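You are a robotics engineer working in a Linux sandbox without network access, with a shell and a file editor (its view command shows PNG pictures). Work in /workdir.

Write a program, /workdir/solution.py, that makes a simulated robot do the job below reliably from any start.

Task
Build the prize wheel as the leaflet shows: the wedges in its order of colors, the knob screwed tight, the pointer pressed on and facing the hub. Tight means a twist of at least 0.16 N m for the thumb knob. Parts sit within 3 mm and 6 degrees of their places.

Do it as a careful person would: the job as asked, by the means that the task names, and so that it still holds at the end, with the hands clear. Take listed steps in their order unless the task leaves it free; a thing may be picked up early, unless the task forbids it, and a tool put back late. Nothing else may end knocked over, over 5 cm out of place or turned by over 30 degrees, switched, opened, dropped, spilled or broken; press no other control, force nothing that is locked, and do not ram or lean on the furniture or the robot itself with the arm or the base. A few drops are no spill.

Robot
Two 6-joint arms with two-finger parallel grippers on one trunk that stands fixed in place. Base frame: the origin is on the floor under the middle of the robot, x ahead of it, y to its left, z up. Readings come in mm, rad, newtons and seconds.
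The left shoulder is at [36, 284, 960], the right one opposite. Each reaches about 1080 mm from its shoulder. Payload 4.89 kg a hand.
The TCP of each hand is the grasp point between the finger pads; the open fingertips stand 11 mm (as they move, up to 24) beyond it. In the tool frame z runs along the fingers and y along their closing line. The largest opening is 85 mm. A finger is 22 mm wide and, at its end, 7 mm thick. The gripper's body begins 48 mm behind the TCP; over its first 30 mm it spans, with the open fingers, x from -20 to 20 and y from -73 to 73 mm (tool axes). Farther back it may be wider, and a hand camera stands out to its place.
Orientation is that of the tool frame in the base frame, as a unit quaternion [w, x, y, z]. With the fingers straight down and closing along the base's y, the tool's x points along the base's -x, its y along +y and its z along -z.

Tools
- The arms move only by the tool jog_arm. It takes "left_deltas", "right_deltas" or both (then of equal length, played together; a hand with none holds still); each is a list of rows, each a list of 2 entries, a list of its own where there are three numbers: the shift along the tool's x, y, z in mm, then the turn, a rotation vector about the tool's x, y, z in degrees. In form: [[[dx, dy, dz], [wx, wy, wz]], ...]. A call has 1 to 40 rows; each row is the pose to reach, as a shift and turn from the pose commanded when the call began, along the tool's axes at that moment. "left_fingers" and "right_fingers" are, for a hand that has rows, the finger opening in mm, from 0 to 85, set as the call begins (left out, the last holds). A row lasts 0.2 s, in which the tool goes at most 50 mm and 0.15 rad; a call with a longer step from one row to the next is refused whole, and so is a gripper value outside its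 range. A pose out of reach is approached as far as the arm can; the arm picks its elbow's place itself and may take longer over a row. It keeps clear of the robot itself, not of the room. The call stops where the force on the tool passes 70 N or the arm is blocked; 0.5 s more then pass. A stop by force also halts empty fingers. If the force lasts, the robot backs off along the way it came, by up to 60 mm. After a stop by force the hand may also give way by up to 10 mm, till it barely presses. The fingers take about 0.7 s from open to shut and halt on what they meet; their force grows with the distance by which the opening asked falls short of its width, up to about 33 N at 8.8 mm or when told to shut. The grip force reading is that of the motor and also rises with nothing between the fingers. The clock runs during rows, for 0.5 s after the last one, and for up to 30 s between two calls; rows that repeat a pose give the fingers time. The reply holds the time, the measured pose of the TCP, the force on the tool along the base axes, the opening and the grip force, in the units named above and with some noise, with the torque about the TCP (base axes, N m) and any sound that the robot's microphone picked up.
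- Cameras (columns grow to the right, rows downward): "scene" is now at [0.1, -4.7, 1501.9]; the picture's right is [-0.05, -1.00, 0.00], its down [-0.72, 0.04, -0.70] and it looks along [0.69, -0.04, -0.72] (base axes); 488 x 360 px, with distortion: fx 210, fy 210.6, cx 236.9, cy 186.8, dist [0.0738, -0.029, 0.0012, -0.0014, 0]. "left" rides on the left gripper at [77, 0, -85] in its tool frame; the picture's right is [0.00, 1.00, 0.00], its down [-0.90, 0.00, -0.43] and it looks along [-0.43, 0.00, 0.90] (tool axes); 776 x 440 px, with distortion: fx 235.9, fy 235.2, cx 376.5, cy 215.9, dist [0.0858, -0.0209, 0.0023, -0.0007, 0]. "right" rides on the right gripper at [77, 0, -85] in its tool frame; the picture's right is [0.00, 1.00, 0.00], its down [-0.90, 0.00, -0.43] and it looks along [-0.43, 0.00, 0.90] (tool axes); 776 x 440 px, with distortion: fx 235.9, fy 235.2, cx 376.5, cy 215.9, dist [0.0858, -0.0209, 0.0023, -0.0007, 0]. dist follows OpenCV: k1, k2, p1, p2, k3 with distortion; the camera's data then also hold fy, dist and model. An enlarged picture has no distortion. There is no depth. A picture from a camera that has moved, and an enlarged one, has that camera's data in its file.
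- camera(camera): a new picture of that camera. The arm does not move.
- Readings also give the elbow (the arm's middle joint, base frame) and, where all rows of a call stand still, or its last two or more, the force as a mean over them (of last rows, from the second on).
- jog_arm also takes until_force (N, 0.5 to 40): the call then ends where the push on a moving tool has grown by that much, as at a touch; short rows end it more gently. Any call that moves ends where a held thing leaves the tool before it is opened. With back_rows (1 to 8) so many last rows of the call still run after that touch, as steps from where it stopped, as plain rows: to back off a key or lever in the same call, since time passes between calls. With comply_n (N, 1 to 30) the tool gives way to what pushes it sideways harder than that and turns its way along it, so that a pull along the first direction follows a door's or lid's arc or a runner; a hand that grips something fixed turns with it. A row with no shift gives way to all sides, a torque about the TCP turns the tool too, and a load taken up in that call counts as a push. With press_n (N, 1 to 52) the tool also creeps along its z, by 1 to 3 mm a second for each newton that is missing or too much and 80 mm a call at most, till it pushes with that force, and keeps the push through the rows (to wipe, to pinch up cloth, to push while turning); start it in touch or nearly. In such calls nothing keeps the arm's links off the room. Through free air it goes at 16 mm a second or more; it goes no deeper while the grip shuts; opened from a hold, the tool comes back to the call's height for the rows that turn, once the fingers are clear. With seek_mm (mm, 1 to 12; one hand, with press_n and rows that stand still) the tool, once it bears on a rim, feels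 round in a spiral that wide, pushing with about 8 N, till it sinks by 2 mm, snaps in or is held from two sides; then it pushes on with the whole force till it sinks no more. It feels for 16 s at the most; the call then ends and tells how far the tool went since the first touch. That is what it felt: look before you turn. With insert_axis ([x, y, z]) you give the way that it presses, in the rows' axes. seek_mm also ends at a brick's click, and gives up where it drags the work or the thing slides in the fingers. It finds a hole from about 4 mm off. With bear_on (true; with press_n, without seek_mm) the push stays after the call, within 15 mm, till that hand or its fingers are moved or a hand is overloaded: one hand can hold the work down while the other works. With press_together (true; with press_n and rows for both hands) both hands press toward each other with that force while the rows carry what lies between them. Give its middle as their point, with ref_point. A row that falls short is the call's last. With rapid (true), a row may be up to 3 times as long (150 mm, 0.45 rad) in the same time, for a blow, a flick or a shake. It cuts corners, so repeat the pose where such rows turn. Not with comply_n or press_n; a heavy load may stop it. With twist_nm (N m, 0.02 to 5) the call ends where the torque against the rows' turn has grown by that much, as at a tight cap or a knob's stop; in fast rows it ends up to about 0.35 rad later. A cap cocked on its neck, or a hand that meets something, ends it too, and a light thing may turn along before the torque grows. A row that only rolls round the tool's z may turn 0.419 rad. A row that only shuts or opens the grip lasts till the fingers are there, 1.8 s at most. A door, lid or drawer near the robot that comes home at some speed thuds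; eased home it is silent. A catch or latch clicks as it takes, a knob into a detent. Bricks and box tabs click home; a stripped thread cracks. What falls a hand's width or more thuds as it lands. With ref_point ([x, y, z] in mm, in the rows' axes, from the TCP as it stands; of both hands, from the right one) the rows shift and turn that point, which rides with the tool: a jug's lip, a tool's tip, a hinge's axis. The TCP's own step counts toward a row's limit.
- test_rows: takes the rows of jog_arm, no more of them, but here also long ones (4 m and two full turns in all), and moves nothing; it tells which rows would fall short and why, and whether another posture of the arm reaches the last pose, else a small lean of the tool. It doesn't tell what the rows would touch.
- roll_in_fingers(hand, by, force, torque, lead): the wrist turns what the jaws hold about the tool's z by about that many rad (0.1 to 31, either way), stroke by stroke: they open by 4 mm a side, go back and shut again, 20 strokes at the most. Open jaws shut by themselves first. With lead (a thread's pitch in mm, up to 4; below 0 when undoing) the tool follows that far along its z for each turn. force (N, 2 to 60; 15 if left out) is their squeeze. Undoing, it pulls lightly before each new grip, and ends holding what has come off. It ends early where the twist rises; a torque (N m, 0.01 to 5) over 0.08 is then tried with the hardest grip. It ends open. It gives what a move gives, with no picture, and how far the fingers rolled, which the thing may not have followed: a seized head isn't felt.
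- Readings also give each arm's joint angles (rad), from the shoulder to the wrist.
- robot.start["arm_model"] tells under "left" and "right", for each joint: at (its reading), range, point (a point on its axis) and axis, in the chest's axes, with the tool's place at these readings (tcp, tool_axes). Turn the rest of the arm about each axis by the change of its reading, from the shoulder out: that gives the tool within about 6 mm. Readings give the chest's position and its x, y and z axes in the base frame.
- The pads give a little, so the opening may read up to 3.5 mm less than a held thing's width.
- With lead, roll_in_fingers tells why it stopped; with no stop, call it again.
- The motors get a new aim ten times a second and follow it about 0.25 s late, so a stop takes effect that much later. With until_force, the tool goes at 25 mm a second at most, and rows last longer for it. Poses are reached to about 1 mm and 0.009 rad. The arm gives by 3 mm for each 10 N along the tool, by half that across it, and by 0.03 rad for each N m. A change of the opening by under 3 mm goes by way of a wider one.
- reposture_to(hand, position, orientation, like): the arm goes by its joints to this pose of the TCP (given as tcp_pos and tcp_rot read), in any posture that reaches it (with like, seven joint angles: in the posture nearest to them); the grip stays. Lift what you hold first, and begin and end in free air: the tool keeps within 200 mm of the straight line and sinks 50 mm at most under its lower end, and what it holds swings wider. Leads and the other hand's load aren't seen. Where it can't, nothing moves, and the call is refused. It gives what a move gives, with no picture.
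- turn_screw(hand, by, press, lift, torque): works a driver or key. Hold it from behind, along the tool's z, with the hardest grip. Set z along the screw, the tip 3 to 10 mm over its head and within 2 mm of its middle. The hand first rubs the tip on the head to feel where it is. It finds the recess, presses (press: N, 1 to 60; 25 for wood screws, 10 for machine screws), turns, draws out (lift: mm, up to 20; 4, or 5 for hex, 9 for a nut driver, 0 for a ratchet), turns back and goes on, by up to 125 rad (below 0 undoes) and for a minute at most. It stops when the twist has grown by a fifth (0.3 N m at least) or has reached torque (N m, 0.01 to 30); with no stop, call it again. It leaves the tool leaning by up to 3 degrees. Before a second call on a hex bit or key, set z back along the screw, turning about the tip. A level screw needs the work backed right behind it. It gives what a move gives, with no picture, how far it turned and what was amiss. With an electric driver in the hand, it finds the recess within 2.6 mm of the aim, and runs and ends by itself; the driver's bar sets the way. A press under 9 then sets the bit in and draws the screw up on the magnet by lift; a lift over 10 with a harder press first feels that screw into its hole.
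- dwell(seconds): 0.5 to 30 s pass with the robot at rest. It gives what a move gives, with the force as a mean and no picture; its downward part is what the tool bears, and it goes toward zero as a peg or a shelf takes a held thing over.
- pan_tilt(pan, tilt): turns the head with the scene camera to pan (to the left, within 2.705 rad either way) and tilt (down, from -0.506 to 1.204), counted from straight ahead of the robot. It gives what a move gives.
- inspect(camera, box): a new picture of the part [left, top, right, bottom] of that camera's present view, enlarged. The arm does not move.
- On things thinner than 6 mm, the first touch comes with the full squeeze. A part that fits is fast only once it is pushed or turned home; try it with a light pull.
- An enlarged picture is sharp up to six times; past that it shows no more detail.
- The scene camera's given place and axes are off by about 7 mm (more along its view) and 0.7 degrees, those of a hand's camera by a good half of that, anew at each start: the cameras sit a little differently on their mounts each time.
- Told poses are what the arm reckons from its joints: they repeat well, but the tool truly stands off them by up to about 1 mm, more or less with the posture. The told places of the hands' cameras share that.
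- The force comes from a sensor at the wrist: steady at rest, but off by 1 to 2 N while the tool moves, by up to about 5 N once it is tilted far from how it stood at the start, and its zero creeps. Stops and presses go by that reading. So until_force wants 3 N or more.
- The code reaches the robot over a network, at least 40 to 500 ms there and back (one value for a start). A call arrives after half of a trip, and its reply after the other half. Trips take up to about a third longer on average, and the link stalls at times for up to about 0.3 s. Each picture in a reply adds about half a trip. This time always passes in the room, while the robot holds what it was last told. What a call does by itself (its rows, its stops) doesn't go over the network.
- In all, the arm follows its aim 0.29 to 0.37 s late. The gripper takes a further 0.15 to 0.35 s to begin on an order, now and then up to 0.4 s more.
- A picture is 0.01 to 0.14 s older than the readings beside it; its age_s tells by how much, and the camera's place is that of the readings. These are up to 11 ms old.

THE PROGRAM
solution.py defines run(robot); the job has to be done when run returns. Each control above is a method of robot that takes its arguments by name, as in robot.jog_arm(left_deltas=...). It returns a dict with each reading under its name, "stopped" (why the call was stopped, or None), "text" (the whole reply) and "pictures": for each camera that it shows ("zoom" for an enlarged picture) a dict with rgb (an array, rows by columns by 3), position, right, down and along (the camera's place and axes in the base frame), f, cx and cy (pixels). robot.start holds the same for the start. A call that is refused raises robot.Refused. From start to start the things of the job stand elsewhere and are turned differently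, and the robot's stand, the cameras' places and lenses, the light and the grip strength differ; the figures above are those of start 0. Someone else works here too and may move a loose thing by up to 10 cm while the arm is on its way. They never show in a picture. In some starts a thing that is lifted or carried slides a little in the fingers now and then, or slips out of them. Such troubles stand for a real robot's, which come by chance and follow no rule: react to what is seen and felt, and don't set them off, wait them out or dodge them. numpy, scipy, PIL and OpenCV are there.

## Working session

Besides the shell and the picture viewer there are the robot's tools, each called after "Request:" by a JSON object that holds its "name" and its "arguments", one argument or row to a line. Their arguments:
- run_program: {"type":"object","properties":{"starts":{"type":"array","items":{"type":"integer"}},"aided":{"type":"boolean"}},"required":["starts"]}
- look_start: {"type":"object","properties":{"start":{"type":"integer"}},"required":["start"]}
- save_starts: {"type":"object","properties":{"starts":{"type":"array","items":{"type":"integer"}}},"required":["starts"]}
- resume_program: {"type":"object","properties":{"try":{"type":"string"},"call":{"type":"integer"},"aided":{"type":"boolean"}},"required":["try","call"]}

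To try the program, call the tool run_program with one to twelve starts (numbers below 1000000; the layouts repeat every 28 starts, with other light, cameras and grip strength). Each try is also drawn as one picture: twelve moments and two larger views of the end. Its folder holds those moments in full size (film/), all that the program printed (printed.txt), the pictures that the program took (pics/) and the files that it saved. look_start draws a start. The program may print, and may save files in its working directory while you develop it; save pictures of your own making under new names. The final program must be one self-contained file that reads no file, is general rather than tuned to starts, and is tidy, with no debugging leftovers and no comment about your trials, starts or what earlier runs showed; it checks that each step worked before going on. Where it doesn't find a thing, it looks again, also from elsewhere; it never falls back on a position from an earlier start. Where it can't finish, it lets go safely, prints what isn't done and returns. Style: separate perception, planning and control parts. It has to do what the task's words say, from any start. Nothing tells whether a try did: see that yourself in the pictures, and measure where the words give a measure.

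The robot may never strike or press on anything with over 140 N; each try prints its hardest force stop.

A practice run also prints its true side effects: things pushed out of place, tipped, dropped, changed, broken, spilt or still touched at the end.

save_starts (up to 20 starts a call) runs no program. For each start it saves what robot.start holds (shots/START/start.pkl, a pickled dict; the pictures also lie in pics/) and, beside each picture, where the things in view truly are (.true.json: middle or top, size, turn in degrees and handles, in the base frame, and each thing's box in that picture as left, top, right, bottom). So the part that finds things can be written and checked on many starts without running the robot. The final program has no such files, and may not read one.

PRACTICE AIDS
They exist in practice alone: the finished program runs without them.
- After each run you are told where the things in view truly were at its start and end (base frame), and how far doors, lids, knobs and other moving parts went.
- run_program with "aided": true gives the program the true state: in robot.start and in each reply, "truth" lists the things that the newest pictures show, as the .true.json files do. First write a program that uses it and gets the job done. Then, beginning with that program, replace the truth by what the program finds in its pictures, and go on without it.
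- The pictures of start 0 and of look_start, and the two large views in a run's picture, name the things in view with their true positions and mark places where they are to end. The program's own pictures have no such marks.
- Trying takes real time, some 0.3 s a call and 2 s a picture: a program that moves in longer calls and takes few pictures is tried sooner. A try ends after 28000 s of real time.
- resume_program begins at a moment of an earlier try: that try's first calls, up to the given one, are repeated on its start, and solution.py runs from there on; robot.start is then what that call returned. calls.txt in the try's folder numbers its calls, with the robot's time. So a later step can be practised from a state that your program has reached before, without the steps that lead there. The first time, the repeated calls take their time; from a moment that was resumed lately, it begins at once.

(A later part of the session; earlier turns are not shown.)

```bash
cd /workdir && cat src/60_plan.py
```

```text
# ======================================================================
# Planning
# ======================================================================

SIDES = {"left": 1, "right": -1}
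ARM_BASE = np.array([60.0, 420.0, 960.0])
ARM_SPAN, WRIST_OFFSET, WRIST_LINK, HAND_LENGTH = 812.0, 134.0, 100.0, 242.0
ROLL_LIMIT = 172.0
CEILING = TABLE_Z + 140     # an arm must be able to lift its tool so high over any grasp
LEANS = np.arange(-50, 46, 5)


class Setback(Exception):
    """A step did not work out."""


def base_of(side):
    return ARM_BASE * [1, SIDES[side], 1]


def tool_pose(position, heading=0.0, lean=0.0):
    """Fingers down with the camera behind them, then tipped so that they point ahead by lean."""
    return shift(*position) @ turn(z=heading) @ turn(y=180 - lean)


def rest_pose(side):
    return tool_pose([380, 380 * SIDES[side], 1170])


def fingertip(gap):
    """How far the fingertips stand beyond the TCP at this opening."""
    return np.sqrt(57.15 ** 2 - (gap / 2 - 5.4) ** 2) - 32.85


def posture(side, tools):
    """For tool poses: the stretch that the arm has to spare, and the angle of its last joint."""
    along = tools[..., :3, 2]
    wrist = tools[..., :3, 3] - HAND_LENGTH * along - base_of(side)
    swing = np.arcsin(WRIST_OFFSET / np.maximum(norm(wrist[..., :2], axis=-1), WRIST_OFFSET))
    pan = np.arctan2(wrist[..., 1], wrist[..., 0]) + SIDES[side] * swing
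    across = np.stack([-np.sin(pan), np.cos(pan), np.zeros_like(pan)], axis=-1)
    link = unit(np.cross(along, across))
    stretch = norm(wrist - WRIST_LINK * link + SIDES[side] * WRIST_OFFSET * across, axis=-1)
    ahead = -tools[..., :3, 0]
    roll = np.arctan2((np.cross(link, ahead) * along).sum(-1), (link * ahead).sum(-1))
    return ARM_SPAN - stretch, np.degrees(roll)


def within_reach(side, tools, margin=0.0):
    spare, roll = posture(side, tools)
    return (spare > margin) & (np.abs(roll) < ROLL_LIMIT - margin)


def hand_balls(gap):
    """Balls (x, y, z, radius) in the tool frame that cover a hand opened by this much."""
    tip = fingertip(gap)
    finger = [[x, gap / 2 + 4, tip - back, 4] for x in (-7, 0, 7) for back in (4, 10)]
    finger += [[x, gap / 2 + 8, tip - back, 8] for x in (-4, 4) for back in (20, 30)]
    finger += [[0, gap / 2 + 16, tip - 46, 15], [0, gap / 2 + 16, tip - 64, 19], [0, 45, -68, 22]]
    body = [[0, 0, -100, 42], [0, 0, -150, 48], [0, 0, -230, 65],
            [50, 0, -112, 26], [84, 0, -100, 34]]
    return np.vstack([finger, np.multiply(finger, [1, -1, 1, 1]), body])


def hand_solids(gap, tool):
    """The parts of a hand that stand in its camera's view."""
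    half, tip = gap / 2, fingertip(gap)
    finger = np.array([[0, -40], [18, -40], [14, -17], [9, 0], [0, 0]]) + [half, tip]
    links = np.array([[3, -80], [72, -72], [half + 24, tip - 42], [half + 3, tip - 38]])
    jaw = (solid(finger, -12, 12) + solid(links, -20, 20)).moved(turn(y=90) @ turn(z=90))
    palm = solid(rectangle(74, 60), -120, -68)
    return (jaw + jaw.moved(turn(z=180)) + palm).moved(tool).solids


def load_balls(kind, hold):
    """Points in the tool frame, as balls, that cover a held part."""
    points = np.vstack([kind.corners * [scale, scale, 1] for scale in (1, 0.6, 0.2)])
    return np.c_[apply(hold, points), np.ones(len(points))]


def keeps_clear(tools, balls, things, margin):
    """For tool poses: whether the balls miss the table and the things, with a margin to their sides."""
    centres = np.einsum("nij,kj->nki", tools[:, :3, :3], balls[:, :3]) + tools[:, None, :3, 3]
    radii = np.broadcast_to(balls[:, 3], centres.shape[:2])
    touch = centres[..., 2] < TABLE_Z + radii - 1.5
    for thing in things:
        corners, extra = thing.corners, (radii + margin)[..., None]
        near = ((centres > corners.min(0) - extra) & (centres < corners.max(0) + extra)).all(-1)
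        for planes in thing.solids:
            walls = margin * (np.abs(planes[:, 2]) < 0.9)
            outside = (centres[near] @ planes[:, :3].T + planes[:, 3] - walls).max(1)
            touch[near] |= outside < radii[near]
    return ~touch.any(1)


def opening_for(kind):
    return kind.width + 16


def hover_for(kind):
    """How far over a grasp the hand stops to look."""
    return kind.height - kind.tip_height + 25


@functools.cache
def grasps_of(kind):
    """Tool poses in the part's frame, by lean and heading."""
    def grasp(lean, heading):
        angle = np.radians(lean)
        pad_height = kind.tip_height + 10 * np.cos(angle) + 11 * abs(np.sin(angle))
        return tool_pose([0, 0, pad_height], heading, lean) @ shift(z=10 - fingertip(kind.width))

    return np.array([[grasp(lean, heading) for heading in kind.grips] for lean in LEANS])


def grasp_costs(bench, part, place):
    """How awkward each grasp of the part at this place is, by arm, lean and heading."""
    tools = place @ grasps_of(part.kind)
    lifted = tools.copy()
    lifted[..., 2, 3] = CEILING
    costs = []
    for side, outward in SIDES.items():
        spare, roll = posture(side, lifted)
        wrist_y = tools[..., 1, 3] - HAND_LENGTH * tools[..., 1, 2]
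        overhang = outward * wrist_y - (outward * np.r_[bench.area[:, 1], place[1, 3]]).max()
        cost = np.abs(roll) / 60 + np.maximum(25 - spare, 0) / 5 + np.maximum(overhang, 0)
        able = within_reach(side, tools, 5) & within_reach(side, lifted, 5)
        costs.append(np.where(able, cost, np.inf))
    costs = np.array(costs)
    able = np.isfinite(costs).any(0)
    balls = np.vstack([hand_balls(part.kind.width), hand_balls(opening_for(part.kind))])
    for margin, penalty in ((14, 4), (7, 12), (2, np.inf)):
        clear = keeps_clear(tools[able], balls, bench.all_but(part), margin)
        costs[:, able] += np.where(clear, 0, penalty)
    grazing_view = 2 * np.maximum(LEANS - 20, 0)
    return costs + (np.abs(LEANS) / 2 + grazing_view)[:, None]


@dataclass
class Move:
    """One arm carries a part to a goal in one grasp."""
    side: str
    grasp: np.ndarray
    goal: np.ndarray
    cost: float


def best_move(kind, pick_costs, goal, goal_costs):
    """The cheapest grasp that serves at both ends; the goal may turn by the part's symmetry."""
    grips = np.array(kind.grips)
    twist = grips - grips[:, None]
    alike = np.abs(wrap(twist, kind.period or 1)) < 0.1
    total = np.where(alike, pick_costs[..., None] + goal_costs[..., None, :], np.inf)
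    arm, lean, pick, put = np.unravel_index(total.argmin(), total.shape)
    return Move(list(SIDES)[arm], grasps_of(kind)[lean, pick], goal @ turn(z=twist[pick, put]),
                total.min())


def free_spots(bench, part):
    """Points on the table where the part has room whichever way it is turned."""
    def depth(point, polygon):
        return cv2.pointPolygonTest(cv2.convexHull(np.float32(polygon)), point, True)

    outlines = [thing.corners[:, :2] for thing in bench.all_but(part)]
    room = max(part.kind.radius + 12, opening_for(part.kind) / 2 + 25)
    grid = itertools.product(*(np.arange(axis.min(), axis.max(), 15.0) for axis in bench.area.T))
    return np.array([point for point in grid if depth(point, bench.area) > part.kind.radius / 2
                     and all(depth(point, outline) < -room for outline in outlines)]).reshape(-1, 2)


def stopovers(bench, part, towards, count):
    """Poses for setting the part down, on the spots nearest to a point."""
    spots = free_spots(bench, part)
    for _ in range(count):
        if len(spots):
            spot = spots[norm(spots - towards, axis=1).argmin()]
            spots = spots[norm(spots - spot, axis=1) > 70]
            yield from (upright(*spot, TABLE_Z, yaw) for yaw in range(0, 360, 30))


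def plan_move(bench, part):
    """The move to the part's seat or, where no grasp does for that, to a stopover."""
    seat = bench.seat(part)
    pick_costs, seat_costs = (grasp_costs(bench, part, place) for place in (part.place, seat))
    if part.kind is WEDGE:      # a hand that faces the hub hides the wheel from its camera
        seat_costs += (np.abs(WEDGE.grips) / 50) ** 4
    move = best_move(part.kind, pick_costs, seat, seat_costs)
    best_cost = move.cost - 50
    if best_cost > 0:
        handy = [bench.area[:, 0].min(), part.place[1, 3] / 3]
        for stop in stopovers(bench, part, handy, 6):
            stop_costs = grasp_costs(bench, part, stop)
            first = best_move(part.kind, pick_costs, stop, stop_costs)
            cost = first.cost + best_move(part.kind, stop_costs, seat, seat_costs).cost
            if cost < best_cost:
                move, best_cost = first, cost
    if not np.isfinite(best_cost):
        raise Setback("no grasp gets it to its seat")
    return move


def plan_set_down(bench, side, part, hold):
    """A free place near by for a part that is held already."""
    balls = hand_balls(opening_for(part.kind))
    for place in sorted(stopovers(bench, part, part.place[:2, 3], 12),
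                        key=lambda place: norm(step_of(inv(part.place) @ place))):
        tools = np.array([raised(place @ inv(hold), height) for height in (0, 100)])
        if within_reach(side, tools, 5).all() and keeps_clear(tools, balls, bench.all_but(part), 7).all():
            return place
    raise Setback("there is no room to set it down")


def plan_stroke(bench, knob):
    """The grasp from which an arm can turn the knob farthest clockwise."""
    strokes = []
    for side, by_lean in zip(SIDES, grasp_costs(bench, knob, knob.place)):
        for grasps, costs in zip(grasps_of(KNOB), by_lean):
            clockwise = np.argsort(posture(side, knob.place @ grasps)[1])
            for able, run in itertools.groupby(clockwise, np.isfinite(costs).take):
                first, *rest = run
                if able and rest:
                    angle = SECTOR * len(rest)
                    strokes.append(Move(side, grasps[first], knob.place @ turn(z=-angle),
                                        costs[rest].max() - angle / 5))
    if not strokes:
        raise Setback("no arm can turn it")
    return min(strokes, key=lambda stroke: stroke.cost)


def plan_lookout(bench, side, point, distance, swivel=0, lean=0):
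    """A pose that points the hand at a point from a distance, leaning by as much more as it must."""
    heading, balls = bearing(point - base_of(side)), hand_balls(85)
    for back, more in itertools.product((0, 40, 80, 160), range(0, 55 - lean, 5)):
        tool = tool_pose(point, heading, lean + more) @ shift(z=-distance - back) @ turn(z=swivel)
        tools = np.array([raised(tool, height) for height in (-15, 0, 40)])
        if within_reach(side, tools, 5).all() and keeps_clear(tools, balls, bench.all_but(), 30).all():
            return tool
    raise Setback("no hand can look there")


def glide(side, start, end, stride=45):
    """Tool poses from start to end, one for each row; the hand turns the way its wrist allows."""
    def coordinates(tool):
        axis = np.cross(-UP, tool[:3, 2])
        tip = unit(axis) * np.degrees(np.arctan2(norm(axis), -tool[2, 2]))
        heading = bearing(-(turn(*-tip) @ tool)[:2, 0])
        roll = posture(side, tool)[1]
        return np.r_[tool[:3, 3], tip, wrap(heading + roll) - roll]

    first = coordinates(start)
    change = coordinates(end) - first
    rows = max(norm(change[:3]) / stride, 1.1 * norm(change[3:]) / 8, 0.1)
    pace = np.r_[0.5, np.ones(int(np.ceil(rows)) - 1), 0.5]
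    return [shift(*at[:3]) @ turn(*at[3:6]) @ tool_pose([0, 0, 0], at[6])
            for at in first + np.outer(np.cumsum(pace) / pace.sum(), change)]


def helix(tool, axis, angle, stride):
    """Tool poses that follow a knob through a clockwise angle on its thread."""
    angles = np.linspace(0, angle, int(np.ceil(abs(angle) / stride)) + 1)[1:]
    return [axis @ upright(0, 0, -THREAD_PITCH * at / 360, -at) @ inv(axis) @ tool for at in angles]


def plan_route(side, start, end, balls, things):
    """Tool poses that rise, cross over the things and sink to the end."""
    def lifted(tool, z):
        return raised(tool, max(z - tool[2, 3], 0))

    lowest = min(start[2, 3], end[2, 3])
    for margin, retreat, z in itertools.product(
            (25, 10, 2), (0, 60, 150, 300), np.arange(lowest, max(lowest, CEILING) + 60, 8)):
        up, over = lifted(start, z), lifted(end, z)
        crossing = glide(side, up, over)
        if retreat:
            middle = crossing[(len(crossing) - 1) // 2]
            middle = shift(*retreat * unit((base_of(side) - middle[:3, 3])[:2])) @ middle
            crossing = glide(side, up, middle) + glide(side, middle, over)
        tools = np.array([up, *crossing])
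        sagging = raised(np.vstack([tools, (tools[1:] + tools[:-1]) / 2]), -min(margin, 8))
        if within_reach(side, tools[1:]).all() and keeps_clear(sagging, balls, things, margin).all():
            rise = glide(side, start, up) + [up] if z > start[2, 3] + 1 else []
            sink = [over] + glide(side, over, end) if z > end[2, 3] + 1 else []
            return rise + crossing + sink + [end]
    raise Setback("there is no clear way for the hand")
```

```bash
cd /workdir && cat src/70_arm.py src/80_build.py
```

```text
# ======================================================================
# Control
# ======================================================================

TOUCH_FORCE = 5.0
PATCHES = np.array([[830, 460], [830, 0], [830, -460]])    # together all that the arms reach
PATCH_SIZE = (700, 580)
# The views that calibrate a hand's camera: step to the side, distance, swivel and lean.
VANTAGES = ((0, 150, 0, 0), (0, 70, -90, 0), (70, 60, 0, -15), (0, 70, 90, 0), (-70, 60, 0, 0), (0, 90, 0, 25))


class Eye:
    """A camera, with what has been learnt of its mount and its colours."""

    def __init__(self, robot, name, carrier=np.eye(4)):
        picture = robot.start["pictures"][name]
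        self.robot, self.name, self.lens = robot, name, Lens(picture)
        self.bracket = inv(carrier) @ told_pose(picture)
        self.mount, self.balance = np.eye(4), np.ones(3)

    def look(self, points, carrier=np.eye(4)):
        """An enlarged view that takes in the points."""
        pixels = self.lens.project(apply(inv(carrier @ self.bracket @ self.mount), points))
        low = np.clip(pixels.min(0), 0, self.lens.size * 5 // 6)
        high = np.clip(pixels.max(0), low + 20, self.lens.size)
        reply = self.robot.inspect(camera=self.name, box=[int(edge) for edge in (*low, *high)])
        return View(reply["pictures"]["zoom"], self.mount, self.balance)


class Arm:
    """One arm with its gripper and its camera."""

    def __init__(self, robot, side, bench):
        self.robot, self.side, self.bench = robot, side, bench
        self.reply = robot.start
        self.aim = self.pose    # the commanded pose, from which rows count
        self.order = None       # the commanded opening
        self.load = None        # the part in the fingers
        self.hold = None        # its pose in the tool frame
        self.eye = Eye(robot, side, self.pose)

    def reading(self, name):
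        return np.array(self.reply[f"{self.side}_{name}"], float)

    @property
    def pose(self):
        rotation = Rotation.from_quat(np.roll(self.reading("tcp_rot"), -1))
        return pose(self.reading("tcp_pos"), rotation.as_matrix())

    @property
    def gap(self):
        return float(self.reading("finger_gap"))

    def look(self, points):
        return self.eye.look(points, self.pose).behind(hand_solids(self.gap, self.pose))

    def jog(self, tools, gap=None, **options):
        """One call, with a row for each pose."""
        rows = [step_of(inv(self.aim) @ tool).reshape(2, 3).tolist() for tool in tools]
        if gap not in (None, self.order):
            self.order = options[f"{self.side}_fingers"] = float(gap)
        self.reply = self.robot.jog_arm(**{f"{self.side}_deltas": rows}, **options)
        error = step_of(inv(tools[-1]) @ self.pose)
        arrived = not self.reply["stopped"] and norm(error) < 2
        self.aim = tools[-1] @ motion(error * (0.25 if arrived else 1))
        if self.load:
            self.load.place = self.pose @ self.hold
            if abs(self.gap - self.load.kind.width + 1) > 4:
                self.load = None
                raise Setback("the fingers don't hold it")

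    def follow(self, tools, gap=None, **options):
        """Runs through the poses. Tells whether nothing stopped it."""
        while tools:
            turns = [norm(step_of(inv(self.aim) @ tool)[3:]) for tool in tools[:40]]
            count = next((k + 1 for k, angle in enumerate(turns) if angle > 150), len(turns))
            self.jog(tools[:count], gap, **options)
            if self.reply["stopped"]:
                return False
            tools = tools[count:]
        return True

    def move(self, end, **options):
        return self.follow(glide(self.side, self.aim, end) + [end], **options)

    def lower(self, end, stride=5.0, beyond=0.0, force=TOUCH_FORCE):
        """Sinks to the end, or that much beyond, unless it touches. Gives the height that is left."""
        self.follow(glide(self.side, self.aim, raised(end, -beyond), stride), until_force=force)
        return self.pose[2, 3] - end[2, 3]

    def travel(self, end, gap=None):
        """Goes to the end by a clear route."""
        balls = np.vstack([hand_balls(self.gap), hand_balls(gap or self.gap)])
        if self.load:
            balls = np.vstack([balls, load_balls(self.load.kind, self.hold)])
        route = plan_route(self.side, self.aim, end, balls, self.bench.all_but(self.load))
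        if self.follow(route, gap) and norm(step_of(inv(end) @ self.pose)) > 2:
            self.move(end)
        if norm(step_of(inv(end) @ self.pose)) > 5:
            raise Setback(f"the {self.side} arm fell short ({self.reply['stopped']})")

    def seize(self, part, gap=0):
        self.load, self.hold = part, inv(self.pose) @ part.place
        self.grip(gap)

    def twist_about(self, point):
        """The torque on the hand about the vertical through a point, in N m."""
        lever = (self.pose[:3, 3] - point) / 1000
        return (self.reading("wrist_torque") + np.cross(lever, self.reading("wrist_force")))[2]

    def grip(self, gap):
        self.jog([self.aim], gap)

    def release(self, gap):
        self.load = None
        self.grip(gap)

    def feel_round(self):
        down = self.aim[:3, :3].T @ -UP
        self.jog([self.aim] * 8, press_n=8, seek_mm=3, insert_axis=down.tolist())
        self.aim = self.pose


class Scout:
    """Keeps the bench up to date by looking."""

    def __init__(self, robot, bench):
        self.bench, self.scene = bench, Eye(robot, "scene")
        self.arms = {side: Arm(robot, side, bench) for side in SIDES}

    def park(self, but=None):
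        for side, arm in self.arms.items():
            if side != but and apart(arm.pose, rest_pose(side)) > 10:
                arm.travel(rest_pose(side))

    def take_arm(self, side):
        """One arm works at a time."""
        self.park(but=side)
        return self.arms[side]

    def nearest_arm(self, point):
        return self.take_arm("left" if point[1] > 0 else "right")

    def take_stock(self):
        """Finds the kit, reads the leaflet and calibrates the three cameras."""
        bench = self.bench
        self.park()
        self.scene.balance = self.scene.balance * colour_balance(*self.patch(PATCHES[1]), 250)
        self.survey()
        self.place_leaflet()
        models = [self.calibrate_hand(side) for side in SIDES]
        found = self.survey(known=models)
        if not all(model in found for model in models):
            raise Setback("a part has gone out of sight")
        mount, places, misfit = calibrate(list(found.items()), known=models)
        if misfit > 3:
            raise Setback("the cameras disagree")
        self.scene.mount = mount
        for part, place in places.items():
            part.place = place
        self.place_leaflet()
        self.learn_order()
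        for part in bench.parts:
            if part.place is None:
                self.scour(part)

    def patch(self, centre):
        return self.scene.look(at_height(rectangle(*PATCH_SIZE) + centre, TABLE_Z)), centre

    def survey(self, known=()):
        """Looks over the table from the head. Parts that don't show keep their last places."""
        bench, stand = self.bench, self.bench.stand
        self.park()
        patches = [self.patch(centre) for centre in PATCHES]
        found = {}
        for group in ([stand], [bench.disc], bench.parts):
            seen = find_parts(patches, [part for part in group if not part.fitted and part not in found])
            found |= seen
            for part in seen.keys() - known:
                if part is stand and len(bench.assembly) > 1:
                    bench.move_stand(min(both_ways(seen[part].standing_at(TABLE_Z, STAND)),
                                         key=lambda way: abs(yaw_of(inv(stand.place) @ way))))
                else:
                    part.place = seen[part].standing_at(TABLE_Z, part.kind)
            if stand not in found:
                raise Setback("the stand doesn't show")
            screens = solids_of(bench.assembly if stand in seen else seen)
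            patches = [(view.behind(screens), centre) for view, centre in patches]
        if len(bench.assembly) == 1:
            bench.area = np.vstack([part.corners[:, :2] for part in found])
        return found

    def place_leaflet(self):
        behind = list(itertools.product((100, 450), (-330, 330), (0, 270)))
        view = self.scene.look(self.bench.stand.place[:3, 3] + behind)
        self.bench.leaflet.place = find_leaflet(view, self.bench.stand.place)
        if self.bench.leaflet.place is None:
            raise Setback("the leaflet doesn't show")

    def learn_order(self):
        """Reads the wedges' pockets. The leaflet's steps fill them clockwise from its top left."""
        bench, place = self.bench, self.bench.leaflet.place
        page = apply(place, LEAFLET.shape.points)
        pockets = read_leaflet(self.scene.look(page), place, bench.wedges)
        if not pockets:
            arm = self.nearest_arm(place[:3, 3])
            arm.travel(plan_lookout(bench, arm.side, place[:3, 3], 240, lean=45))
            pockets = read_leaflet(arm.look(page), place, bench.wedges)
        if not pockets:
            raise Setback("the leaflet can't be read")
        bench.pockets = pockets
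        bench.wedges.sort(key=lambda wedge: (3 * SECTOR - pockets[wedge]) % 360)
        print("Leaflet, clockwise:", ", ".join(wedge.name for wedge in bench.wedges))

    def calibrate_hand(self, side):
        """Looks at a near, sharp-edged part from several sides. Gives that part."""
        bench, arm = self.bench, self.take_arm(side)
        model = min((part for part in bench.all_but() if part.kind in (DISC, WEDGE)),
                    key=lambda part: norm(part.place[:3, 3] - base_of(side)))
        sightings = []
        for aside, *vantage in VANTAGES:
            centre = model.place[:3, 3]
            arm.travel(plan_lookout(bench, side, centre + [0, aside, 20], *vantage), 85)
            if not sightings:
                around = arm.look(widened(model.corners, 60))
                arm.eye.balance = arm.eye.balance * colour_balance(around, centre[:2], model.kind.radius + 10)
            sightings.append((model, self.sight(arm, model, 25 if sightings else 130)))
            mount, places, misfit = calibrate(sightings)
            if misfit > 4:
                raise Setback(f"the {side} camera's views disagree")
            arm.eye.mount, model.place = mount, places[model]
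        return model

    def sight(self, arm, part, reach=15, heights=()):
        """Finds a part anew near its last place, with a hand's camera."""
        view = arm.look(widened(part.corners, reach)).behind(solids_of(self.bench.assembly))
        sighting = recognise(view, part, reach, [part.place[2, 3], *heights], self.bench.levels(part))
        if sighting is None:
            raise Setback(f"the {part.name} is not where it was")
        part.place = sighting.place
        return sighting

    def scour(self, part):
        """Searches with the hands' cameras, around the part's last place and then all over."""
        area = self.bench.area
        spots = [] if part.place is None else [part.place[:2, 3], part.place[:2, 3] + [60, 0]]
        spots += itertools.product(*(np.arange(axis.min() + 60, axis.max(), 190) for axis in area.T))
        for spot in spots:
            arm = self.nearest_arm(spot)
            part.place = upright(*spot, TABLE_Z)
            try:
                arm.travel(plan_lookout(self.bench, arm.side, part.place[:3, 3], 190), 85)
                return self.sight(arm, part, 110, TABLE_Z + np.arange(9, 75, 9))
            except Setback:
                part.place = None
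        raise Setback(f"the {part.name} is nowhere to be seen")

    def look_over(self):
        """Measures the stand and the wheel from above. Gives the arm that did."""
        bench = self.bench
        arm = self.nearest_arm(bench.stand.place[:3, 3])
        arm.travel(plan_lookout(bench, arm.side, bench.stand.place[:3, 3], 150), 85)
        self.sight_work(arm, bench.pointer)
        if bench.wheel:
            self.sight_work(arm, bench.knob)
        return arm

    def sight_load(self, arm):
        """Measures how the part now sits in the fingers."""
        part = arm.load
        view = arm.look(widened(part.corners, 6))
        sighting = measure_held(view, part.kind, arm.pose, arm.hold)
        if sighting.support < 0.5:
            raise Setback("it has shifted too far in the fingers")
        part.place, arm.hold = sighting.place, inv(arm.pose) @ sighting.place

    def sight_work(self, arm, part):
        """Measures the wheel, or the stand, that the part is to go on."""
        bench = self.bench
        on_wheel = part.kind in (WEDGE, COVER, KNOB)
        group = bench.wheel if on_wheel else [bench.stand]
        others = [thing for thing in bench.all_but(*group) if thing in (*bench.assembly, part)]
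        view = arm.look(widened(group[0].corners, 6)).behind(solids_of(others))
        sighting = recognise_group(view, group, TABLE_Z + on_wheel * SEATS[DISC][2, 3])
        if sighting.support < 0.5:
            raise Setback("the stand or the wheel has moved")
        (bench.move_wheel if on_wheel else bench.move_stand)(sighting.place)


ATTEMPTS = 6
KNOB_TWIST = 0.28       # N m; safely over the 0.16 that counts as tight
PRESS_FORCE = 15.0
THREAD_LENGTH = 7.5     # the knob's way down from where its thread takes


class Builder:
    """Carries out the leaflet's steps."""

    def __init__(self, robot):
        self.troubles = (Setback, robot.Refused)
        self.bench = Bench()
        self.scout = Scout(robot, self.bench)

    def build(self):
        try:
            self.persist("kit", self.scout.take_stock)
            for part in self.bench.loose:
                self.persist(part.name, functools.partial(self.install, part),
                             functools.partial(self.regroup, part))
                print(f"Fitted: {part.name}")
        except self.troubles as trouble:
            print(f"Giving up: {trouble}")
        self.withdraw()
        missing = ", ".join(part.name for part in self.bench.loose)
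        print(f"Not fitted: {missing}" if missing else "The prize wheel is complete.")

    def persist(self, subject, step, recover=None):
        for attempt in range(ATTEMPTS):
            try:
                if attempt and recover:
                    recover()
                return step()
            except self.troubles as trouble:
                print(f"Trouble with the {subject}: {trouble}")
        raise Setback(f"{ATTEMPTS} attempts with the {subject} failed")

    def regroup(self, part):
        """Empties the hands and finds out where everything is now."""
        for arm in self.scout.arms.values():
            self.empty(arm)
        self.scout.survey()
        self.scout.look_over()
        self.scout.scour(part)

    def withdraw(self):
        for arm in self.scout.arms.values():
            try:
                self.empty(arm)
                arm.travel(rest_pose(arm.side), 85)
            except self.troubles as trouble:
                print(f"The {arm.side} hand could not withdraw: {trouble}")

    def empty(self, arm):
        if arm.load and not self.is_on(arm.load):
            self.set_down(arm, plan_set_down(self.bench, arm.side, arm.load, arm.hold))
        elif arm.reading("grasp_force") > 2:
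            arm.release(min(arm.gap + 14, 85))

    def install(self, part):
        if not self.is_on(part):
            arm, goal = self.fetch(part)
            self.insert(arm, part, goal)
            self.let_go(arm, part)
            if part.kind is not DISC:
                self.scout.sight_work(arm, part)
        if not self.is_on(part):
            raise Setback("it doesn't sit right")
        if part.kind is KNOB:
            self.screw(part)
        if part.kind is POINTER:
            self.press_home(part)
        part.place, part.fitted = self.bench.seat(part) @ turn(z=self.offset(part)[5]), True

    def offset(self, part):
        """The part's shift and turn from its seat."""
        return step_of(inv(part.kind.twin(self.bench.seat(part), part.place)) @ part.place)

    def is_on(self, part):
        """Whether the part sits in its place; for the knob, whether it sits on its thread."""
        offset = self.offset(part)
        if part.kind is KNOB:
            offset[[2, 5]] = max(offset[2] - THREAD_LENGTH, 0), 0
        return norm(offset[:2]) < 2.5 and abs(offset[2]) < 2 and norm(offset[3:]) < 4

    def approach(self, part, plan):
        """Brings an open hand round the part, looking first. Gives the arm and the planned move."""
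        hover = hover_for(part.kind)
        for _ in range(3):
            move, expected = plan(self.bench, part), part.place
            arm = self.scout.take_arm(move.side)
            arm.travel(raised(expected @ move.grasp, hover), opening_for(part.kind))
            self.scout.sight(arm, part)
            if norm(step_of(inv(expected) @ part.place)) < 5:
                arm.move(raised(part.place @ move.grasp, hover - 18))
                if arm.lower(part.place @ move.grasp) > 2:
                    raise Setback("the fingers met something")
                return arm, move
        raise Setback("it doesn't stay put")

    def fetch(self, part):
        """Picks the part up in a grasp that serves at its seat. Gives the arm and the goal."""
        for _ in range(3):
            arm, move = self.approach(part, plan_move)
            arm.seize(part)
            if not arm.move(raised(arm.aim, 12), until_force=10):
                arm.release(opening_for(part.kind))
                raise Setback("it doesn't lift freely")
            if apart(move.goal, self.bench.seat(part)) < 1:
                return arm, move.goal
            self.set_down(arm, move.goal)
        raise Setback("no grasp gets it to its seat")

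    def set_down(self, arm, goal):
        arm.travel(raised(goal @ inv(arm.hold), 20))
        arm.lower(goal @ inv(arm.hold), stride=3, beyond=5)
        self.let_go(arm, arm.load)

    def let_go(self, arm, part):
        """Opens, rises and looks where the part has stayed."""
        arm.release(opening_for(part.kind))
        arm.move(raised(arm.aim, hover_for(part.kind)))
        self.scout.sight(arm, part)

    def insert(self, arm, part, goal):
        """Lines the held part up over its seat by eye, and slides it down by feel."""
        def home():
            return part.kind.twin(self.bench.seat(part), goal) @ inv(arm.hold)

        def line_up(go, height, tolerance):
            for _ in range(4):
                expected = home()
                go(raised(expected, height))
                self.scout.sight_load(arm)
                if part.kind is not DISC:   # which hides the stand
                    self.scout.sight_work(arm, part)
                if norm(step_of(inv(expected) @ home())) < tolerance:
                    return
            raise Setback("it can't be lined up")

        line_up(arm.travel, max(part.kind.entry + 18, 38), 8)
        for attempt in range(3):
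            line_up(arm.move, part.kind.entry + 9, 3)
            arm.move(raised(home(), part.kind.entry + 6))
            seeks = attempt // 2 if part.kind is WEDGE else 2     # the wheel turns along with a seek
            if self.slide_down(arm, home()[2, 3] + THREAD_LENGTH * (part.kind is KNOB), seeks):
                return
        raise Setback("it doesn't go down to its seat")

    def slide_down(self, arm, z, seeks):
        """Lowers the tool to a height, feeling round where it catches. Tells whether it got there."""
        for caught in range(seeks + 1):
            if caught:
                arm.feel_round()
            if arm.lower(raised(arm.aim, z - arm.aim[2, 3]), stride=3, beyond=2.5) < 1.8:
                return True
        return False

    def press_home(self, pointer):
        """Presses the pointer on, tries it with a light pull and presses again."""
        arm, _ = self.approach(pointer, plan_move)
        arm.seize(pointer)
        arm.lower(arm.aim, stride=1, beyond=14, force=PRESS_FORCE)
        seated = arm.aim
        loose = arm.follow(glide(arm.side, seated, raised(seated, 7), 0.5), until_force=6)
        arm.lower(seated, stride=1, beyond=14, force=PRESS_FORCE)
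        self.let_go(arm, pointer)
        if loose or not self.is_on(pointer):
            raise Setback("it came off at a light pull")

    def screw(self, knob):
        for _ in range(8):
            self.run_down(knob)
            if self.tighten(knob):
                if self.offset(knob)[2] > 2.5:
                    raise Setback("it binds before it is down")
                return
        raise Setback("it doesn't get tight")

    def run_down(self, knob):
        """Turns the knob in long strokes with a light grip, till it resists or should be down."""
        arm, stroke = self.approach(knob, plan_stroke)
        angle = SECTOR * (round(-yaw_of(inv(knob.place) @ stroke.goal) / SECTOR) % 8)
        stride = 23 if tilt_of(stroke.grasp) > 178 else 12
        axle, start = pose(knob.place[:3, 3]), arm.aim
        while True:
            arm.seize(knob, KNOB.width - 4)
            turning = helix(start, axle, angle, stride)
            if not arm.follow(turning, rapid=True, twist_nm=0.1) or self.offset(knob)[2] < -1.5:
                break
            arm.release(opening_for(KNOB))
            back = [raised(tool, -THREAD_PITCH * angle / 360) for tool in [*turning[-2::-1], start]]
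            arm.follow(back, rapid=True)
            start = back[-1]
        self.let_go(arm, knob)

    def tighten(self, knob):
        """Turns on in small steps with the hardest grip. Tells whether the twist was reached."""
        def twist():
            return arm.twist_about(axle[:3, 3])

        def steady_twist():
            arm.jog([arm.aim] * 2)
            return twist()

        arm, _ = self.approach(knob, plan_stroke)
        axle = pose(knob.place[:3, 3])
        idle, reached = np.mean([steady_twist() for _ in range(3)]), 0.0
        arm.seize(knob)
        for tool in helix(arm.aim, axle, 45, 3):
            arm.jog([tool] * 2)
            if twist() - idle > KNOB_TWIST:
                reached = np.mean([steady_twist() for _ in range(3)]) - idle
                if reached > KNOB_TWIST:
                    print(f"The knob took a twist of {reached:.2f} N m")
                    break
        self.let_go(arm, knob)
        return reached > KNOB_TWIST


def run(robot):
    Builder(robot).build()
```

```bash
cd /workdir && cat dev/hook.py build.py lg.sh dev/edit.py; ls runs | tail -30
```

```text
# ---------------- development hook ----------------
import pickle, time, traceback, sys, base64, zlib
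np.set_printoptions(precision=1, suppress=True, linewidth=200)
_OFF = {'stand': -20, 'wedge': 24.5, 'pointer': 17}
_T = {}; _N = [0]; _LOG = []; _B = []
_print = print
def log(*a): _LOG.append(' '.join(str(x) for x in a))
def print(*a): log('##', *a); (None if str(a[0]).startswith(('Fitted', 'Leaflet')) else _print(_N[0], *a))
def _flush(): pickle.dump(_C, open('cases.pkl', 'wb')); open('log.txt', 'w').write('\n'.join(_LOG) + '\n')
def _truth(part):
    for n, t in _T.items():
        if part.name in n and 'centre' in t: return upright(*t['centre'][:2], t['foot_top_z'][0], t['yaw']) @ shift(_OFF.get(n.split()[1], 0)), t.get('tilt')
def _true(part):
    t = _truth(part)
    return 'err %s tilt %s' % (step_of(inv(part.kind.twin(t[0], part.place)) @ part.place), t[1]) if t else ''
def _p(M): return '%s y%.1f t%.1f' % (M[:3, 3], yaw_of(M), tilt_of(M))
class _Robot:
    def __init__(s, r): s.r = r; s.start = dict(r.start); s.Refused = r.Refused
    def __getattr__(s, name):
        def call(**k):
            r = getattr(s.r, name)(**k); _N[0] += 1
            tr = r.get('truth')
            if tr: _T.update({t['name']: t for t in (tr['things'] if isinstance(tr, dict) else tr)})
            if name == 'jog_arm':
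                d = 'left' if 'left_deltas' in k else 'right'
                log('  %d %.0fs %s n%d' % (_N[0], r['time'], d[0], len(k[d + '_deltas'])), ' '.join('%s=%s' % (a.split('_')[a.endswith('fingers')], b) for a, b in k.items() if 'deltas' not in a and 'axis' not in a),
                    np.array(r[d + '_tcp_pos']), 'F', np.array(r[d + '_wrist_force']), 'Mz', r[d + '_wrist_torque'][2], 'g', r[d + '_finger_gap'], r[d + '_grasp_force'], 'j6 %.0f' % np.degrees(r[d + '_joint angles'][-1]), r.get('heard') or '', (r['stopped'] or '').replace('the force on the tool changed by as much as was asked', 'TOUCH').replace('stopped in ', '').split(';')[0][:110])
            return r
        return call
def _draw(view, shape, place, tag):
    img = np.ascontiguousarray(view.image[:, :, ::-1]).astype(np.uint8); m = Matches(view, shape, place, 1)
    for p, o in zip(m.pixels, m.pair(0, m.tolerance)[1] / m.weights): cv2.circle(img, tuple(np.round(p * 8).astype(int).tolist()), 12, (255, 255, 0) if o > .5 else (255, 0, 255), -1, cv2.LINE_AA, 3)
    cv2.imwrite('o%03d_%s.jpg' % (_N[0], tag.replace(' ', '_')), img)
_C = []
def _case(what, view, **k): _C.append(dict(what=what, n=_N[0], mount=view.mount, balance=view.balance, screens=[np.float32(x) for x in view.screens], **k))
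def _wrap(owner, name, after):
    old = owner[name] if isinstance(owner, dict) else getattr(owner, name)
    def new(*a, **k):
        t = time.process_time(); r = old(*a, **k); after(r, time.process_time() - t, *a); return r
    owner.__setitem__(name, new) if isinstance(owner, dict) else setattr(owner, name, new)
def _a_rec(r, t, view, part, *a):
    _case('sight', view, name=part.name, place=part.place, args=a, true=_truth(part))
    if r is None: log(_N[0], 'sight', part.name, 'NONE %.1fs' % t, _p(part.place), _true(part)); _draw(view, part.kind.shape, part.place, 'none_' + part.name); return
    q = copy.copy(part); q.place = r.place; free = fit(view, part.kind.shape, r.place, part.kind.spread(1, 1, 3, 3, 3, 2), 1)
    log(_N[0], 'sight', part.name, _p(r.place), 'sup %.2f col %.2f' % (r.support, colour_doubt(view, part, r.place)), 'moved', step_of(inv(part.place) @ r.place), 'free', step_of(inv(r.place) @ free.place)[2:5], '%.2f' % free.support, _true(q), '%.1fs' % t); _draw(view, part.kind.shape, r.place, part.name)
def _a_grp(r, t, view, group, z):
    q = copy.copy(group[0]); q.place = r.place; _case('group', view, group=[(p.name, p.place) for p in group], z=z, true=_truth(q))
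    log(_N[0], 'group', q.name, _p(r.place), 'sup %.2f' % r.support, 'moved', (r.place - group[0].place)[:2, 3], '%.1f' % yaw_of(inv(group[0].place) @ r.place), _true(q), '%.1fs' % t); _draw(view, shape_of(group, group[0].place), r.place, 'group')
def _a_mea(r, t, view, kind, tool, hold):
    name = [p.name for p in _B[0].bench.parts if p.kind is kind][0]; _case('load', view, name=name, tool=tool, hold=hold)
    log(_N[0], 'load', step_of(inv(tool @ hold) @ r.place), 'sup %.2f' % r.support); _draw(view, kind.shape, r.place, 'load')
def _a_on(r, t, b, part):
    if norm(b.offset(part)[:2]) < 15: log('is_on', part.name, r, b.offset(part))
def _a_low(r, t, *a): log('      left %.1f' % r)
def _a_cal(r, t, *a): log('calib', np.round(step_of(r[0]), 2).tolist(), 'loss %.2f %.1fs' % (r[2], t))
def _a_sur(r, t, sc, *a):
    log('survey %.1fs' % t, 'missing', [p.name for p in sc.bench.loose if p not in r])
    for p, s in r.items(): log('   ', p.name, _p(p.place), 'sup %.2f merit %.2f doubt %.2f' % (s.support, s.merit, doubt(s, p)), _true(p))
def _state(*a):
    b = _B[0]; B = b.bench
    st = dict(parts={p.name: (p.place, p.fitted, B.pockets.get(p)) for p in [B.leaflet, B.stand] + B.parts}, area=cv2.convexHull(np.float32(B.area))[:, 0].astype(float), order=[w.name for w in B.wedges], n=_N[0],
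              eyes={e.name: {k: (v.__dict__ if k == 'lens' else v) for k, v in e.__dict__.items() if k != 'robot'} for e in [b.scout.scene] + [x.eye for x in b.scout.arms.values()]})
    pickle.dump(st, open('state%03d.pkl' % _N[0], 'wb')); log('STATE', _N[0]); _flush()
def _a_stock(r, t, sc):
    log('stock', 'leaflet', _p(sc.bench.leaflet.place), 'bal', sc.scene.balance, [a.eye.balance for a in sc.arms.values()])
    for p in sc.bench.all_but(sc.bench.leaflet): log('   ', p.name, _p(p.place), _true(p))
    _state()
def _a_plan(r, t, b, part): log('plan', part.name, r.side, 'lean %.0f head %.0f cost %.0f' % (-np.degrees(np.arcsin(r.grasp[2, 0])), bearing(-r.grasp[:2, 0]), r.cost), _p(r.goal), '%.1fs' % t)
G = globals()
for _n, _f in (('recognise', _a_rec), ('recognise_group', _a_grp), ('measure_held', _a_mea), ('calibrate', _a_cal), ('plan_move', _a_plan), ('plan_stroke', _a_plan)): _wrap(G, _n, _f)
_wrap(Scout, 'survey', _a_sur); _wrap(Scout, 'take_stock', _a_stock); _wrap(Builder, 'install', _state); _wrap(Builder, 'is_on', _a_on); _wrap(Arm, 'lower', _a_low)
RESUME = None
def extra(b): pass
def run(robot):
    R = _Robot(robot); t0 = time.time()
    if RESUME:
        st = pickle.loads(zlib.decompress(base64.b64decode(RESUME))); _N[0] = st['n']
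        R.start = dict(R.dwell(seconds=0.5)); R.start['pictures'] = {n: R.camera(camera=n)['pictures'][n] for n in st['eyes']}
    b = Builder(R); _B.append(b)
    if RESUME:
        B = b.bench; B.area = st['area']; B.wedges.sort(key=lambda w: st['order'].index(w.name))
        for p in [B.leaflet, B.stand] + B.parts:
            p.place, p.fitted, k = st['parts'][p.name]
            if k is not None: B.pockets[p] = k
        for e in [b.scout.scene] + [x.eye for x in b.scout.arms.values()]: e.mount, e.balance = st['eyes'][e.name]['mount'], st['eyes'][e.name]['balance']
        b.scout.take_stock = lambda: None
    try: extra(b); b.build()
    except Exception: print(traceback.format_exc()[-900:])
    finally: _print('calls', _N[0], 'cpu %.0f wall %.0f' % (time.process_time(), time.time() - t0)); _flush()
"""python3 build.py [final | dev [state.pkl] [extra.py]]"""
import sys,glob,base64,zlib
s=''.join(open(f).read() for f in sorted(glob.glob('/workdir/src/*.py')))
if sys.argv[1]=='dev':
    s+=open('/workdir/dev/hook.py').read()
    for a in sys.argv[2:]:
        s+='\nRESUME = %r\n'%base64.b64encode(zlib.compress(open(a,'rb').read())) if a.endswith('.pkl') else open(a).read()
open('/workdir/solution.py','w').write(s); compile(s,'solution.py','exec'); print(s.count('\n'),'lines')
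#!/bin/bash
# lg.sh run from to [grep]
awk -v a=$2 -v b=$3 '/^ *[0-9]+ /{n=$1} n>=a && n<=b' runs/$1/log.txt | grep -v "^    [a-z]\|^STATE" | sed 's/ (left hand)//; s/ (right hand)//; s/ Mz [-0-9.]* / /; s/ j6 [-0-9]* / /; s/ [0-9.]*s$//' | tr -s ' ' | grep -E "${4:-.}" | cut -c1-${W:-190}
def edit(p,*pairs):
    p='/workdir/'+p; s=open(p).read()
    for a,b in pairs:
        assert s.count(a)==1,(p,a,s.count(a)); s=s.replace(a,b)
    open(p,'w').write(s)
def swap(p,start,end,new):
    """replace from the start marker up to (not including) the end marker"""
    p='/workdir/'+p; s=open(p).read(); assert s.count(start)==1,(start,s.count(start))
    i=s.index(start); j=s.index(end,i+1) if end else len(s)
    open(p,'w').write(s[:i]+new+s[j:])
002_start1
003_start0
006_start0
007_start0
008_start0
008_start14
008_start18
008_start20
008_start28
008_start3
009_start0
010_start0
010_start11
010_start24
010_start6
011_start0
011_start11
011_start24
011_start6
012_start0
012_start11
012_start17
012_start20
012_start24
012_start27
012_start3
012_start9
```

```bash
cd /workdir && grep -n "plan pointer" runs/012_start9/log.txt | head -3; awk '/plan pointer/{f=1} f' runs/012_start9/log.txt | grep -v "^    [a-z]" | sed 's/ (left hand)//; s/ (right hand)//; s/ Mz [-0-9.]* / /; s/ j6 [-0-9]* / /; s/ [0-9.]*s$//' | tr -s ' ' | cut -c1-200 | head -90
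```

```text
594:plan pointer left lean -30 head 180 cost 37 [900.  -42.3 760. ] y-90.1 t0.1 0.0s
617:plan pointer right lean 15 head 180 cost 22 [898.9 -40.2 759.6] y-90.1 t0.1 0.0s
647:plan pointer right lean 15 head 180 cost 22 [898.6 -41.1 760. ] y-90.3 t0.1 0.0s
plan pointer left lean -30 head 180 cost 37 [900. -42.3 760. ] y-90.1 t0.1
 447 944s l n22 fingers=40.0 [754.5 256.9 842.8] F [ 1. 0.5 -1.4] g 40.8 0.0 
448 sight pointer [762.9 261.1 739.7] y56.5 t0.1 sup 0.85 col 0.03 moved [ 1.3 -4.2 -0.3 0. 0.1 -0.2] free [-1. 0.5 -0.1] 0.86 err [ 1.1 -0. -0.3 0. 0.1 -0.5] tilt 0
 449 946s l n3 [759.2 255.5 824.2] F [ 0.5 0.6 -0.6] g 40.8 0.1 
 450 948s l n7 until=5.0 [759.6 255.3 795.3] F [ 0.8 0.3 -0.7] g 40.3 0.1 
 left -0.6
 451 950s l n1 fingers=0.0 [759.5 255.3 795.4] F [ 0.6 0.7 -0.1] g 23.9 21.0 
 452 952s l n3 until=10 [759.3 255.4 807.8] F [ 0.4 0.6 -1.2] g 23.9 20.6 
 453 958s l n27 [856.3 53.6 903.2] F [1.5 1. 0. ] g 23.9 20.9 
 454 962s l n15 [899.7 -35.7 853.2] F [ 2.5 -0.3 0.7] g 23.9 20.6 
455 load [-1.4 -0.3 -0.5 -0.2 -0.1 0.1] sup 0.94
456 group stand [899.2 83.7 739.8] y-90.1 t0.1 sup 0.99 moved [-0.9 2. ] -0.0 err [-1.7 0.2 -0.2 -0. 0.1 -0.1] tilt 0
 457 965s l n3 [898.6 -34.9 844.4] F [2.9 0.5 1.2] g 23.9 20.8 
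458 load [-0.1 -0.2 -0.1 -0.1 -0. 0. ] sup 0.94
459 group stand [899.1 83.5 739.8] y-90.1 t0.1 sup 0.99 moved [-0.1 -0.2] 0.0 err [-1.5 0.1 -0.2 0. 0.1 -0.1] tilt 0
 460 967s l n3 [898.4 -35. 841.6] F [ 2.5 -0.3 1.3] g 23.9 20.3 
 461 971s l n11 until=5.0 [898.3 -35.6 815.5] F [ 3.8 -0.2 1.3] g 23.9 20.5 snap row 11: TOUCH
 left -0.2
 462 972s l n1 fingers=40.0 [898.3 -35.6 815.6] F [2.8 0.6 0.8] g 40.0 0.1 
 463 974s l n4 [898.6 -35.4 862.9] F [2.5 0.1 0.5] g 40.0 0.0 
464 sight pointer [898.8 -40.2 759.8] y-90.2 t0.1 sup 0.88 col 0.05 moved [-0.4 0.3 0.4 0. 0. -0.2] free [-0.2 -0. 0.2] 0.89 err [-1.8 0.8 -0.2 -0. 0.1 -0.2] tilt 0
465 group stand [899.2 83.8 739.8] y-90.1 t0.1 sup 0.96 moved [0.1 0.3] -0.0 err [-1.8 0.2 -0.2 0. 0.1 -0.1] tilt 0
is_on pointer True [ 0. -0.1 0.2 -0. 0. -0.1]
plan pointer right lean 15 head 180 cost 22 [898.9 -40.2 759.6] y-90.1 t0.1
 466 980s l n19 [ 379.7 380.2 1169.1] F [ 2.1 -0.1 -0.1] g 40.0 0.0 
 467 985s r n18 fingers=40.0 [897.1 -44.4 858.8] F [ 0. 0.2 -0.4] g 39.5 0.2 
 468 986s r n3 [898.8 -44.4 863. ] F [0.7 0. 0.4] g 39.5 0.0 
469 sight pointer [897.1 -41.8 759.9] y-90.5 t0.1 sup 0.86 col 0.05 moved [ 1.5 -1.7 0.1 0. -0. -0.3] free [0.1 0. 0.7] 0.86 err [-0.2 -0.9 -0.1 0. 0.1 -0.5] tilt 0
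 470 988s r n3 [896.5 -45.7 844.9] F [-0.4 0.6 0.6] g 39.5 0.0 
 471 991s r n7 until=5.0 [897. -45.9 816. ] F [0.5 0.2 0.8] g 39.5 0.2 
 left 0.2
 472 992s r n1 fingers=0.0 [897.8 -45.9 816.4] F [2.4 0.6 0.9] g 23.9 20.6 
 473 995s r n15 until=15.0 [897.9 -46. 816.4] F [-0.5 0.2 2.7] g 23.9 20.8 row 11: TOUCH
 left 0.4
 474 999s r n15 until=6 [897.5 -45.8 822.6] F [0.1 0.8 0.6] g 23.9 21.1 pop 
 475 1004s r n22 until=15.0 [897.8 -46.1 816.3] F [-0.4 1. 1.8] g 23.9 20.7 snap row 18: TOUCH
 left -0.1
 476 1006s r n1 fingers=40.0 [897.8 -46.1 816.2] F [-0.9 0.7 0.9] g 40.0 0.0 
 477 1007s r n4 [897.8 -45.8 862.9] F [ 0.3 -0.3 0.7] g 40.0 0.1 
478 sight pointer [896.7 -41.6 760. ] y-90.6 t0.1 sup 0.86 col 0.05 moved [-0.2 -1.2 -0.2 0. -0.2 -0.1] free [0.2 0. 0.6] 0.88 err [-0.4 -1.3 -0. 0. 0.1 -0.6] tilt 0
## Trouble with the pointer: it came off at a light pull
 479 1013s r n18 [ 381. -381.1 1169.9] F [0.4 1.1 0.1] g 40.0 0.0 
survey 9.6s missing []
 483 1028s l n17 fingers=85.0 [884.6 90.4 888.7] F [ 1.4 0.6 -0.1] g 85.3 0.1 
484 group stand [899.2 82.9 739.9] y-90.3 t0.1 sup 0.76 moved [ 3.1 -1.4] -0.4 err [-0.9 1.2 -0.1 0.1 0. -0.3] tilt 0
485 group disc [899.1 82.9 769.9] y-91.2 t0.1 sup 0.69 moved [-0. 0.] 0.1 err [-0.9 0.1 -0.1 0.1 -0. -0.2] tilt 0
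 486 1034s l n17 [ 379.7 380. 1169.6] F [ 1.9 0.3 -0.5] g 85.3 0.0 
 487 1039s r n17 fingers=85.0 [892.4 -54.4 926.3] F [-0.6 0.8 -0.1] g 84.8 0.1 
488 sight pointer [896.9 -41.4 760. ] y-90.5 t0.1 sup 0.79 col 0.04 moved [-26.3 0.3 20. -0. -0.1 -90.5] free [-0.7 -0.5 -0.8] 0.79 err [-0.6 -1.1 -0. 0. -0.1 -0.5] tilt 0
is_on pointer True [ 0.4 -1.6 -0.1 -0.1 -0.1 -0.2]
is_on pointer True [ 0.4 -1.6 -0.1 -0.1 -0.1 -0.2]
plan pointer right lean 15 head 180 cost 22 [898.6 -41.1 760. ] y-90.3 t0.1
 489 1046s r n12 fingers=40.0 [896.7 -44.9 863. ] F [-0.3 -0.6 1.1] g 40.3 0.0 
490 sight pointer [896.5 -41.8 759.8] y-90.4 t0.1 sup 0.86 col 0.06 moved [ 0.3 -0.4 -0.2 -0. 0.1 0.1] free [ 0. -0.1 -0.6] 0.88 err [-0.2 -1.5 -0.2 -0. 0.1 -0.4] tilt 0
 491 1049s r n3 [896.6 -44.9 844.9] F [0.1 0.6 0.8] g 40.3 0.1 
 492 1051s r n7 until=5.0 [896.4 -45. 815.9] F [-0.5 0.8 1. ] g 40.3 0.1 
 left 0.1
 493 1053s r n1 fingers=0.0 [897.2 -45.1 816.2] F [2.8 0.3 0.8] g 23.9 21.2 
 494 1056s r n15 until=15.0 [897.2 -45.1 816.1] F [0.6 0.5 0.8] g 23.9 20.2 row 12: TOUCH
 left 0.2
 495 1058s r n15 until=6 [897.1 -45.1 816.1] F [0.7 0.9 0.7] g 23.9 20.5 row 7: TOUCH
 496 1062s r n16 until=15.0 [897.2 -45.1 816.1] F [0.1 0.6 1.6] g 23.9 21.2 row 12: TOUCH
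 left 0.0
 497 1063s r n1 fingers=40.0 [896.6 -45.8 815.4] F [0.3 0.2 0.6] g 40.0 0.0 
 498 1065s r n4 [896.6 -46. 863. ] F [0.1 0.5 0.4] g 40.0 0.1 
499 sight pointer [896.2 -42.1 760. ] y-90.7 t0.0 sup 0.87 col 0.05 moved [ 0.8 -1.6 0. -0.4 -0.6 -0.3] free [0. 0. 0.7] 0.87 err [ 0.1 -1.8 0. 0. 0. -0.7] tilt 0
is_on pointer False [ 1. -2.4 0. -0.1 0.1 -0.5]
## Trouble with the pointer: it came off at a light pull
 500 1070s r n18 [ 380. -379.2 1171.2] F [0.4 0.5 0.8] g 40.0 0.0 
survey 10.3s missing []
 504 1086s l n17 [884.1 87.8 888.6] F [ 1.9 0.1 -0.2] g 85.3 0.0 
505 group stand [898.9 82.9 739.7] y-90.4 t0.1 sup 0.77 moved [ 1.6 -0.9] -0.3 err [-0.9 0.9 -0.3 0.1 -0. -0.4] tilt 0
506 group disc [898.7 82.9 769.8] y-91.3 t0.1 sup 0.70 moved [-0.2 -0. ] 0.1 err [-1.9 0.6 -0.2 0.1 -0. -0.3] tilt 0
 507 1093s l n17 [ 380.6 380.1 1169.2] F [ 2. 0.5 -0.6] g 85.3 0.1 
 508 1097s r n17 fingers=85.0 [891.8 -55.1 925.9] F [-0.7 0.9 1.1] g 85.3 0.0 
509 sight pointer [896.7 -41.6 759.9] y-90.6 t0.1 sup 0.81 col 0.05 moved [-26.1 0.1 19.9 -0. -0.1 -90.6] free [-0.7 -0.4 -0.7] 0.82 err [-0.4 -1.3 -0.1 0. -0.1 -0.6] tilt 0
is_on pointer True [ 0.5 -1.2 0. -0.1 -0. -0.3]
is_on pointer True [ 0.5 -1.2 0. -0.1 -0. -0.3]
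plan pointer right lean 10 head 180 cost 20 [897.9 -41.2 759.9] y-90.4 t0.1
 510 1105s r n12 fingers=40.0 [896.6 -44.5 861.6] F [0.7 0.5 1.2] g 40.0 0.1 
511 sight pointer [896.2 -41.7 760. ] y-90.7 t0.1 sup 0.88 col 0.06 moved [ 0.1 -0.4 0.1 -0. 0.2 -0. ] free [0.2 0. 0.5] 0.88 err [-0.3 -1.8 0. 0. 0.1 -0.7] tilt 0
 512 1107s r n3 [895.8 -44.4 844.2] F [0.2 0.7 0.7] g 40.0 0.0 
 513 1109s r n7 until=5.0 [896.2 -44.6 814.9] F [0.3 0.9 1.3] g 40.0 0.0 
 left -0.6
 514 1111s r n1 fingers=0.0 [896.7 -44.6 815.4] F [3. 1.2 0.7] g 23.9 20.5 
 515 1114s r n15 until=15.0 [896.8 -44.6 815.4] F [-0.2 0.9 1.3] g 23.9 21.0 row 11: TOUCH
 left 0.0
 516 1116s r n15 until=6 [896.7 -44.6 815.4] F [-0.1 1. 1.1] g 23.9 21.3 row 5: TOUCH
 517 1119s r n16 until=15.0 [896.8 -44.6 815.4] F [-0.6 1.1 2.5] g 23.9 20.1 row 12: TOUCH
 left 0.0
```

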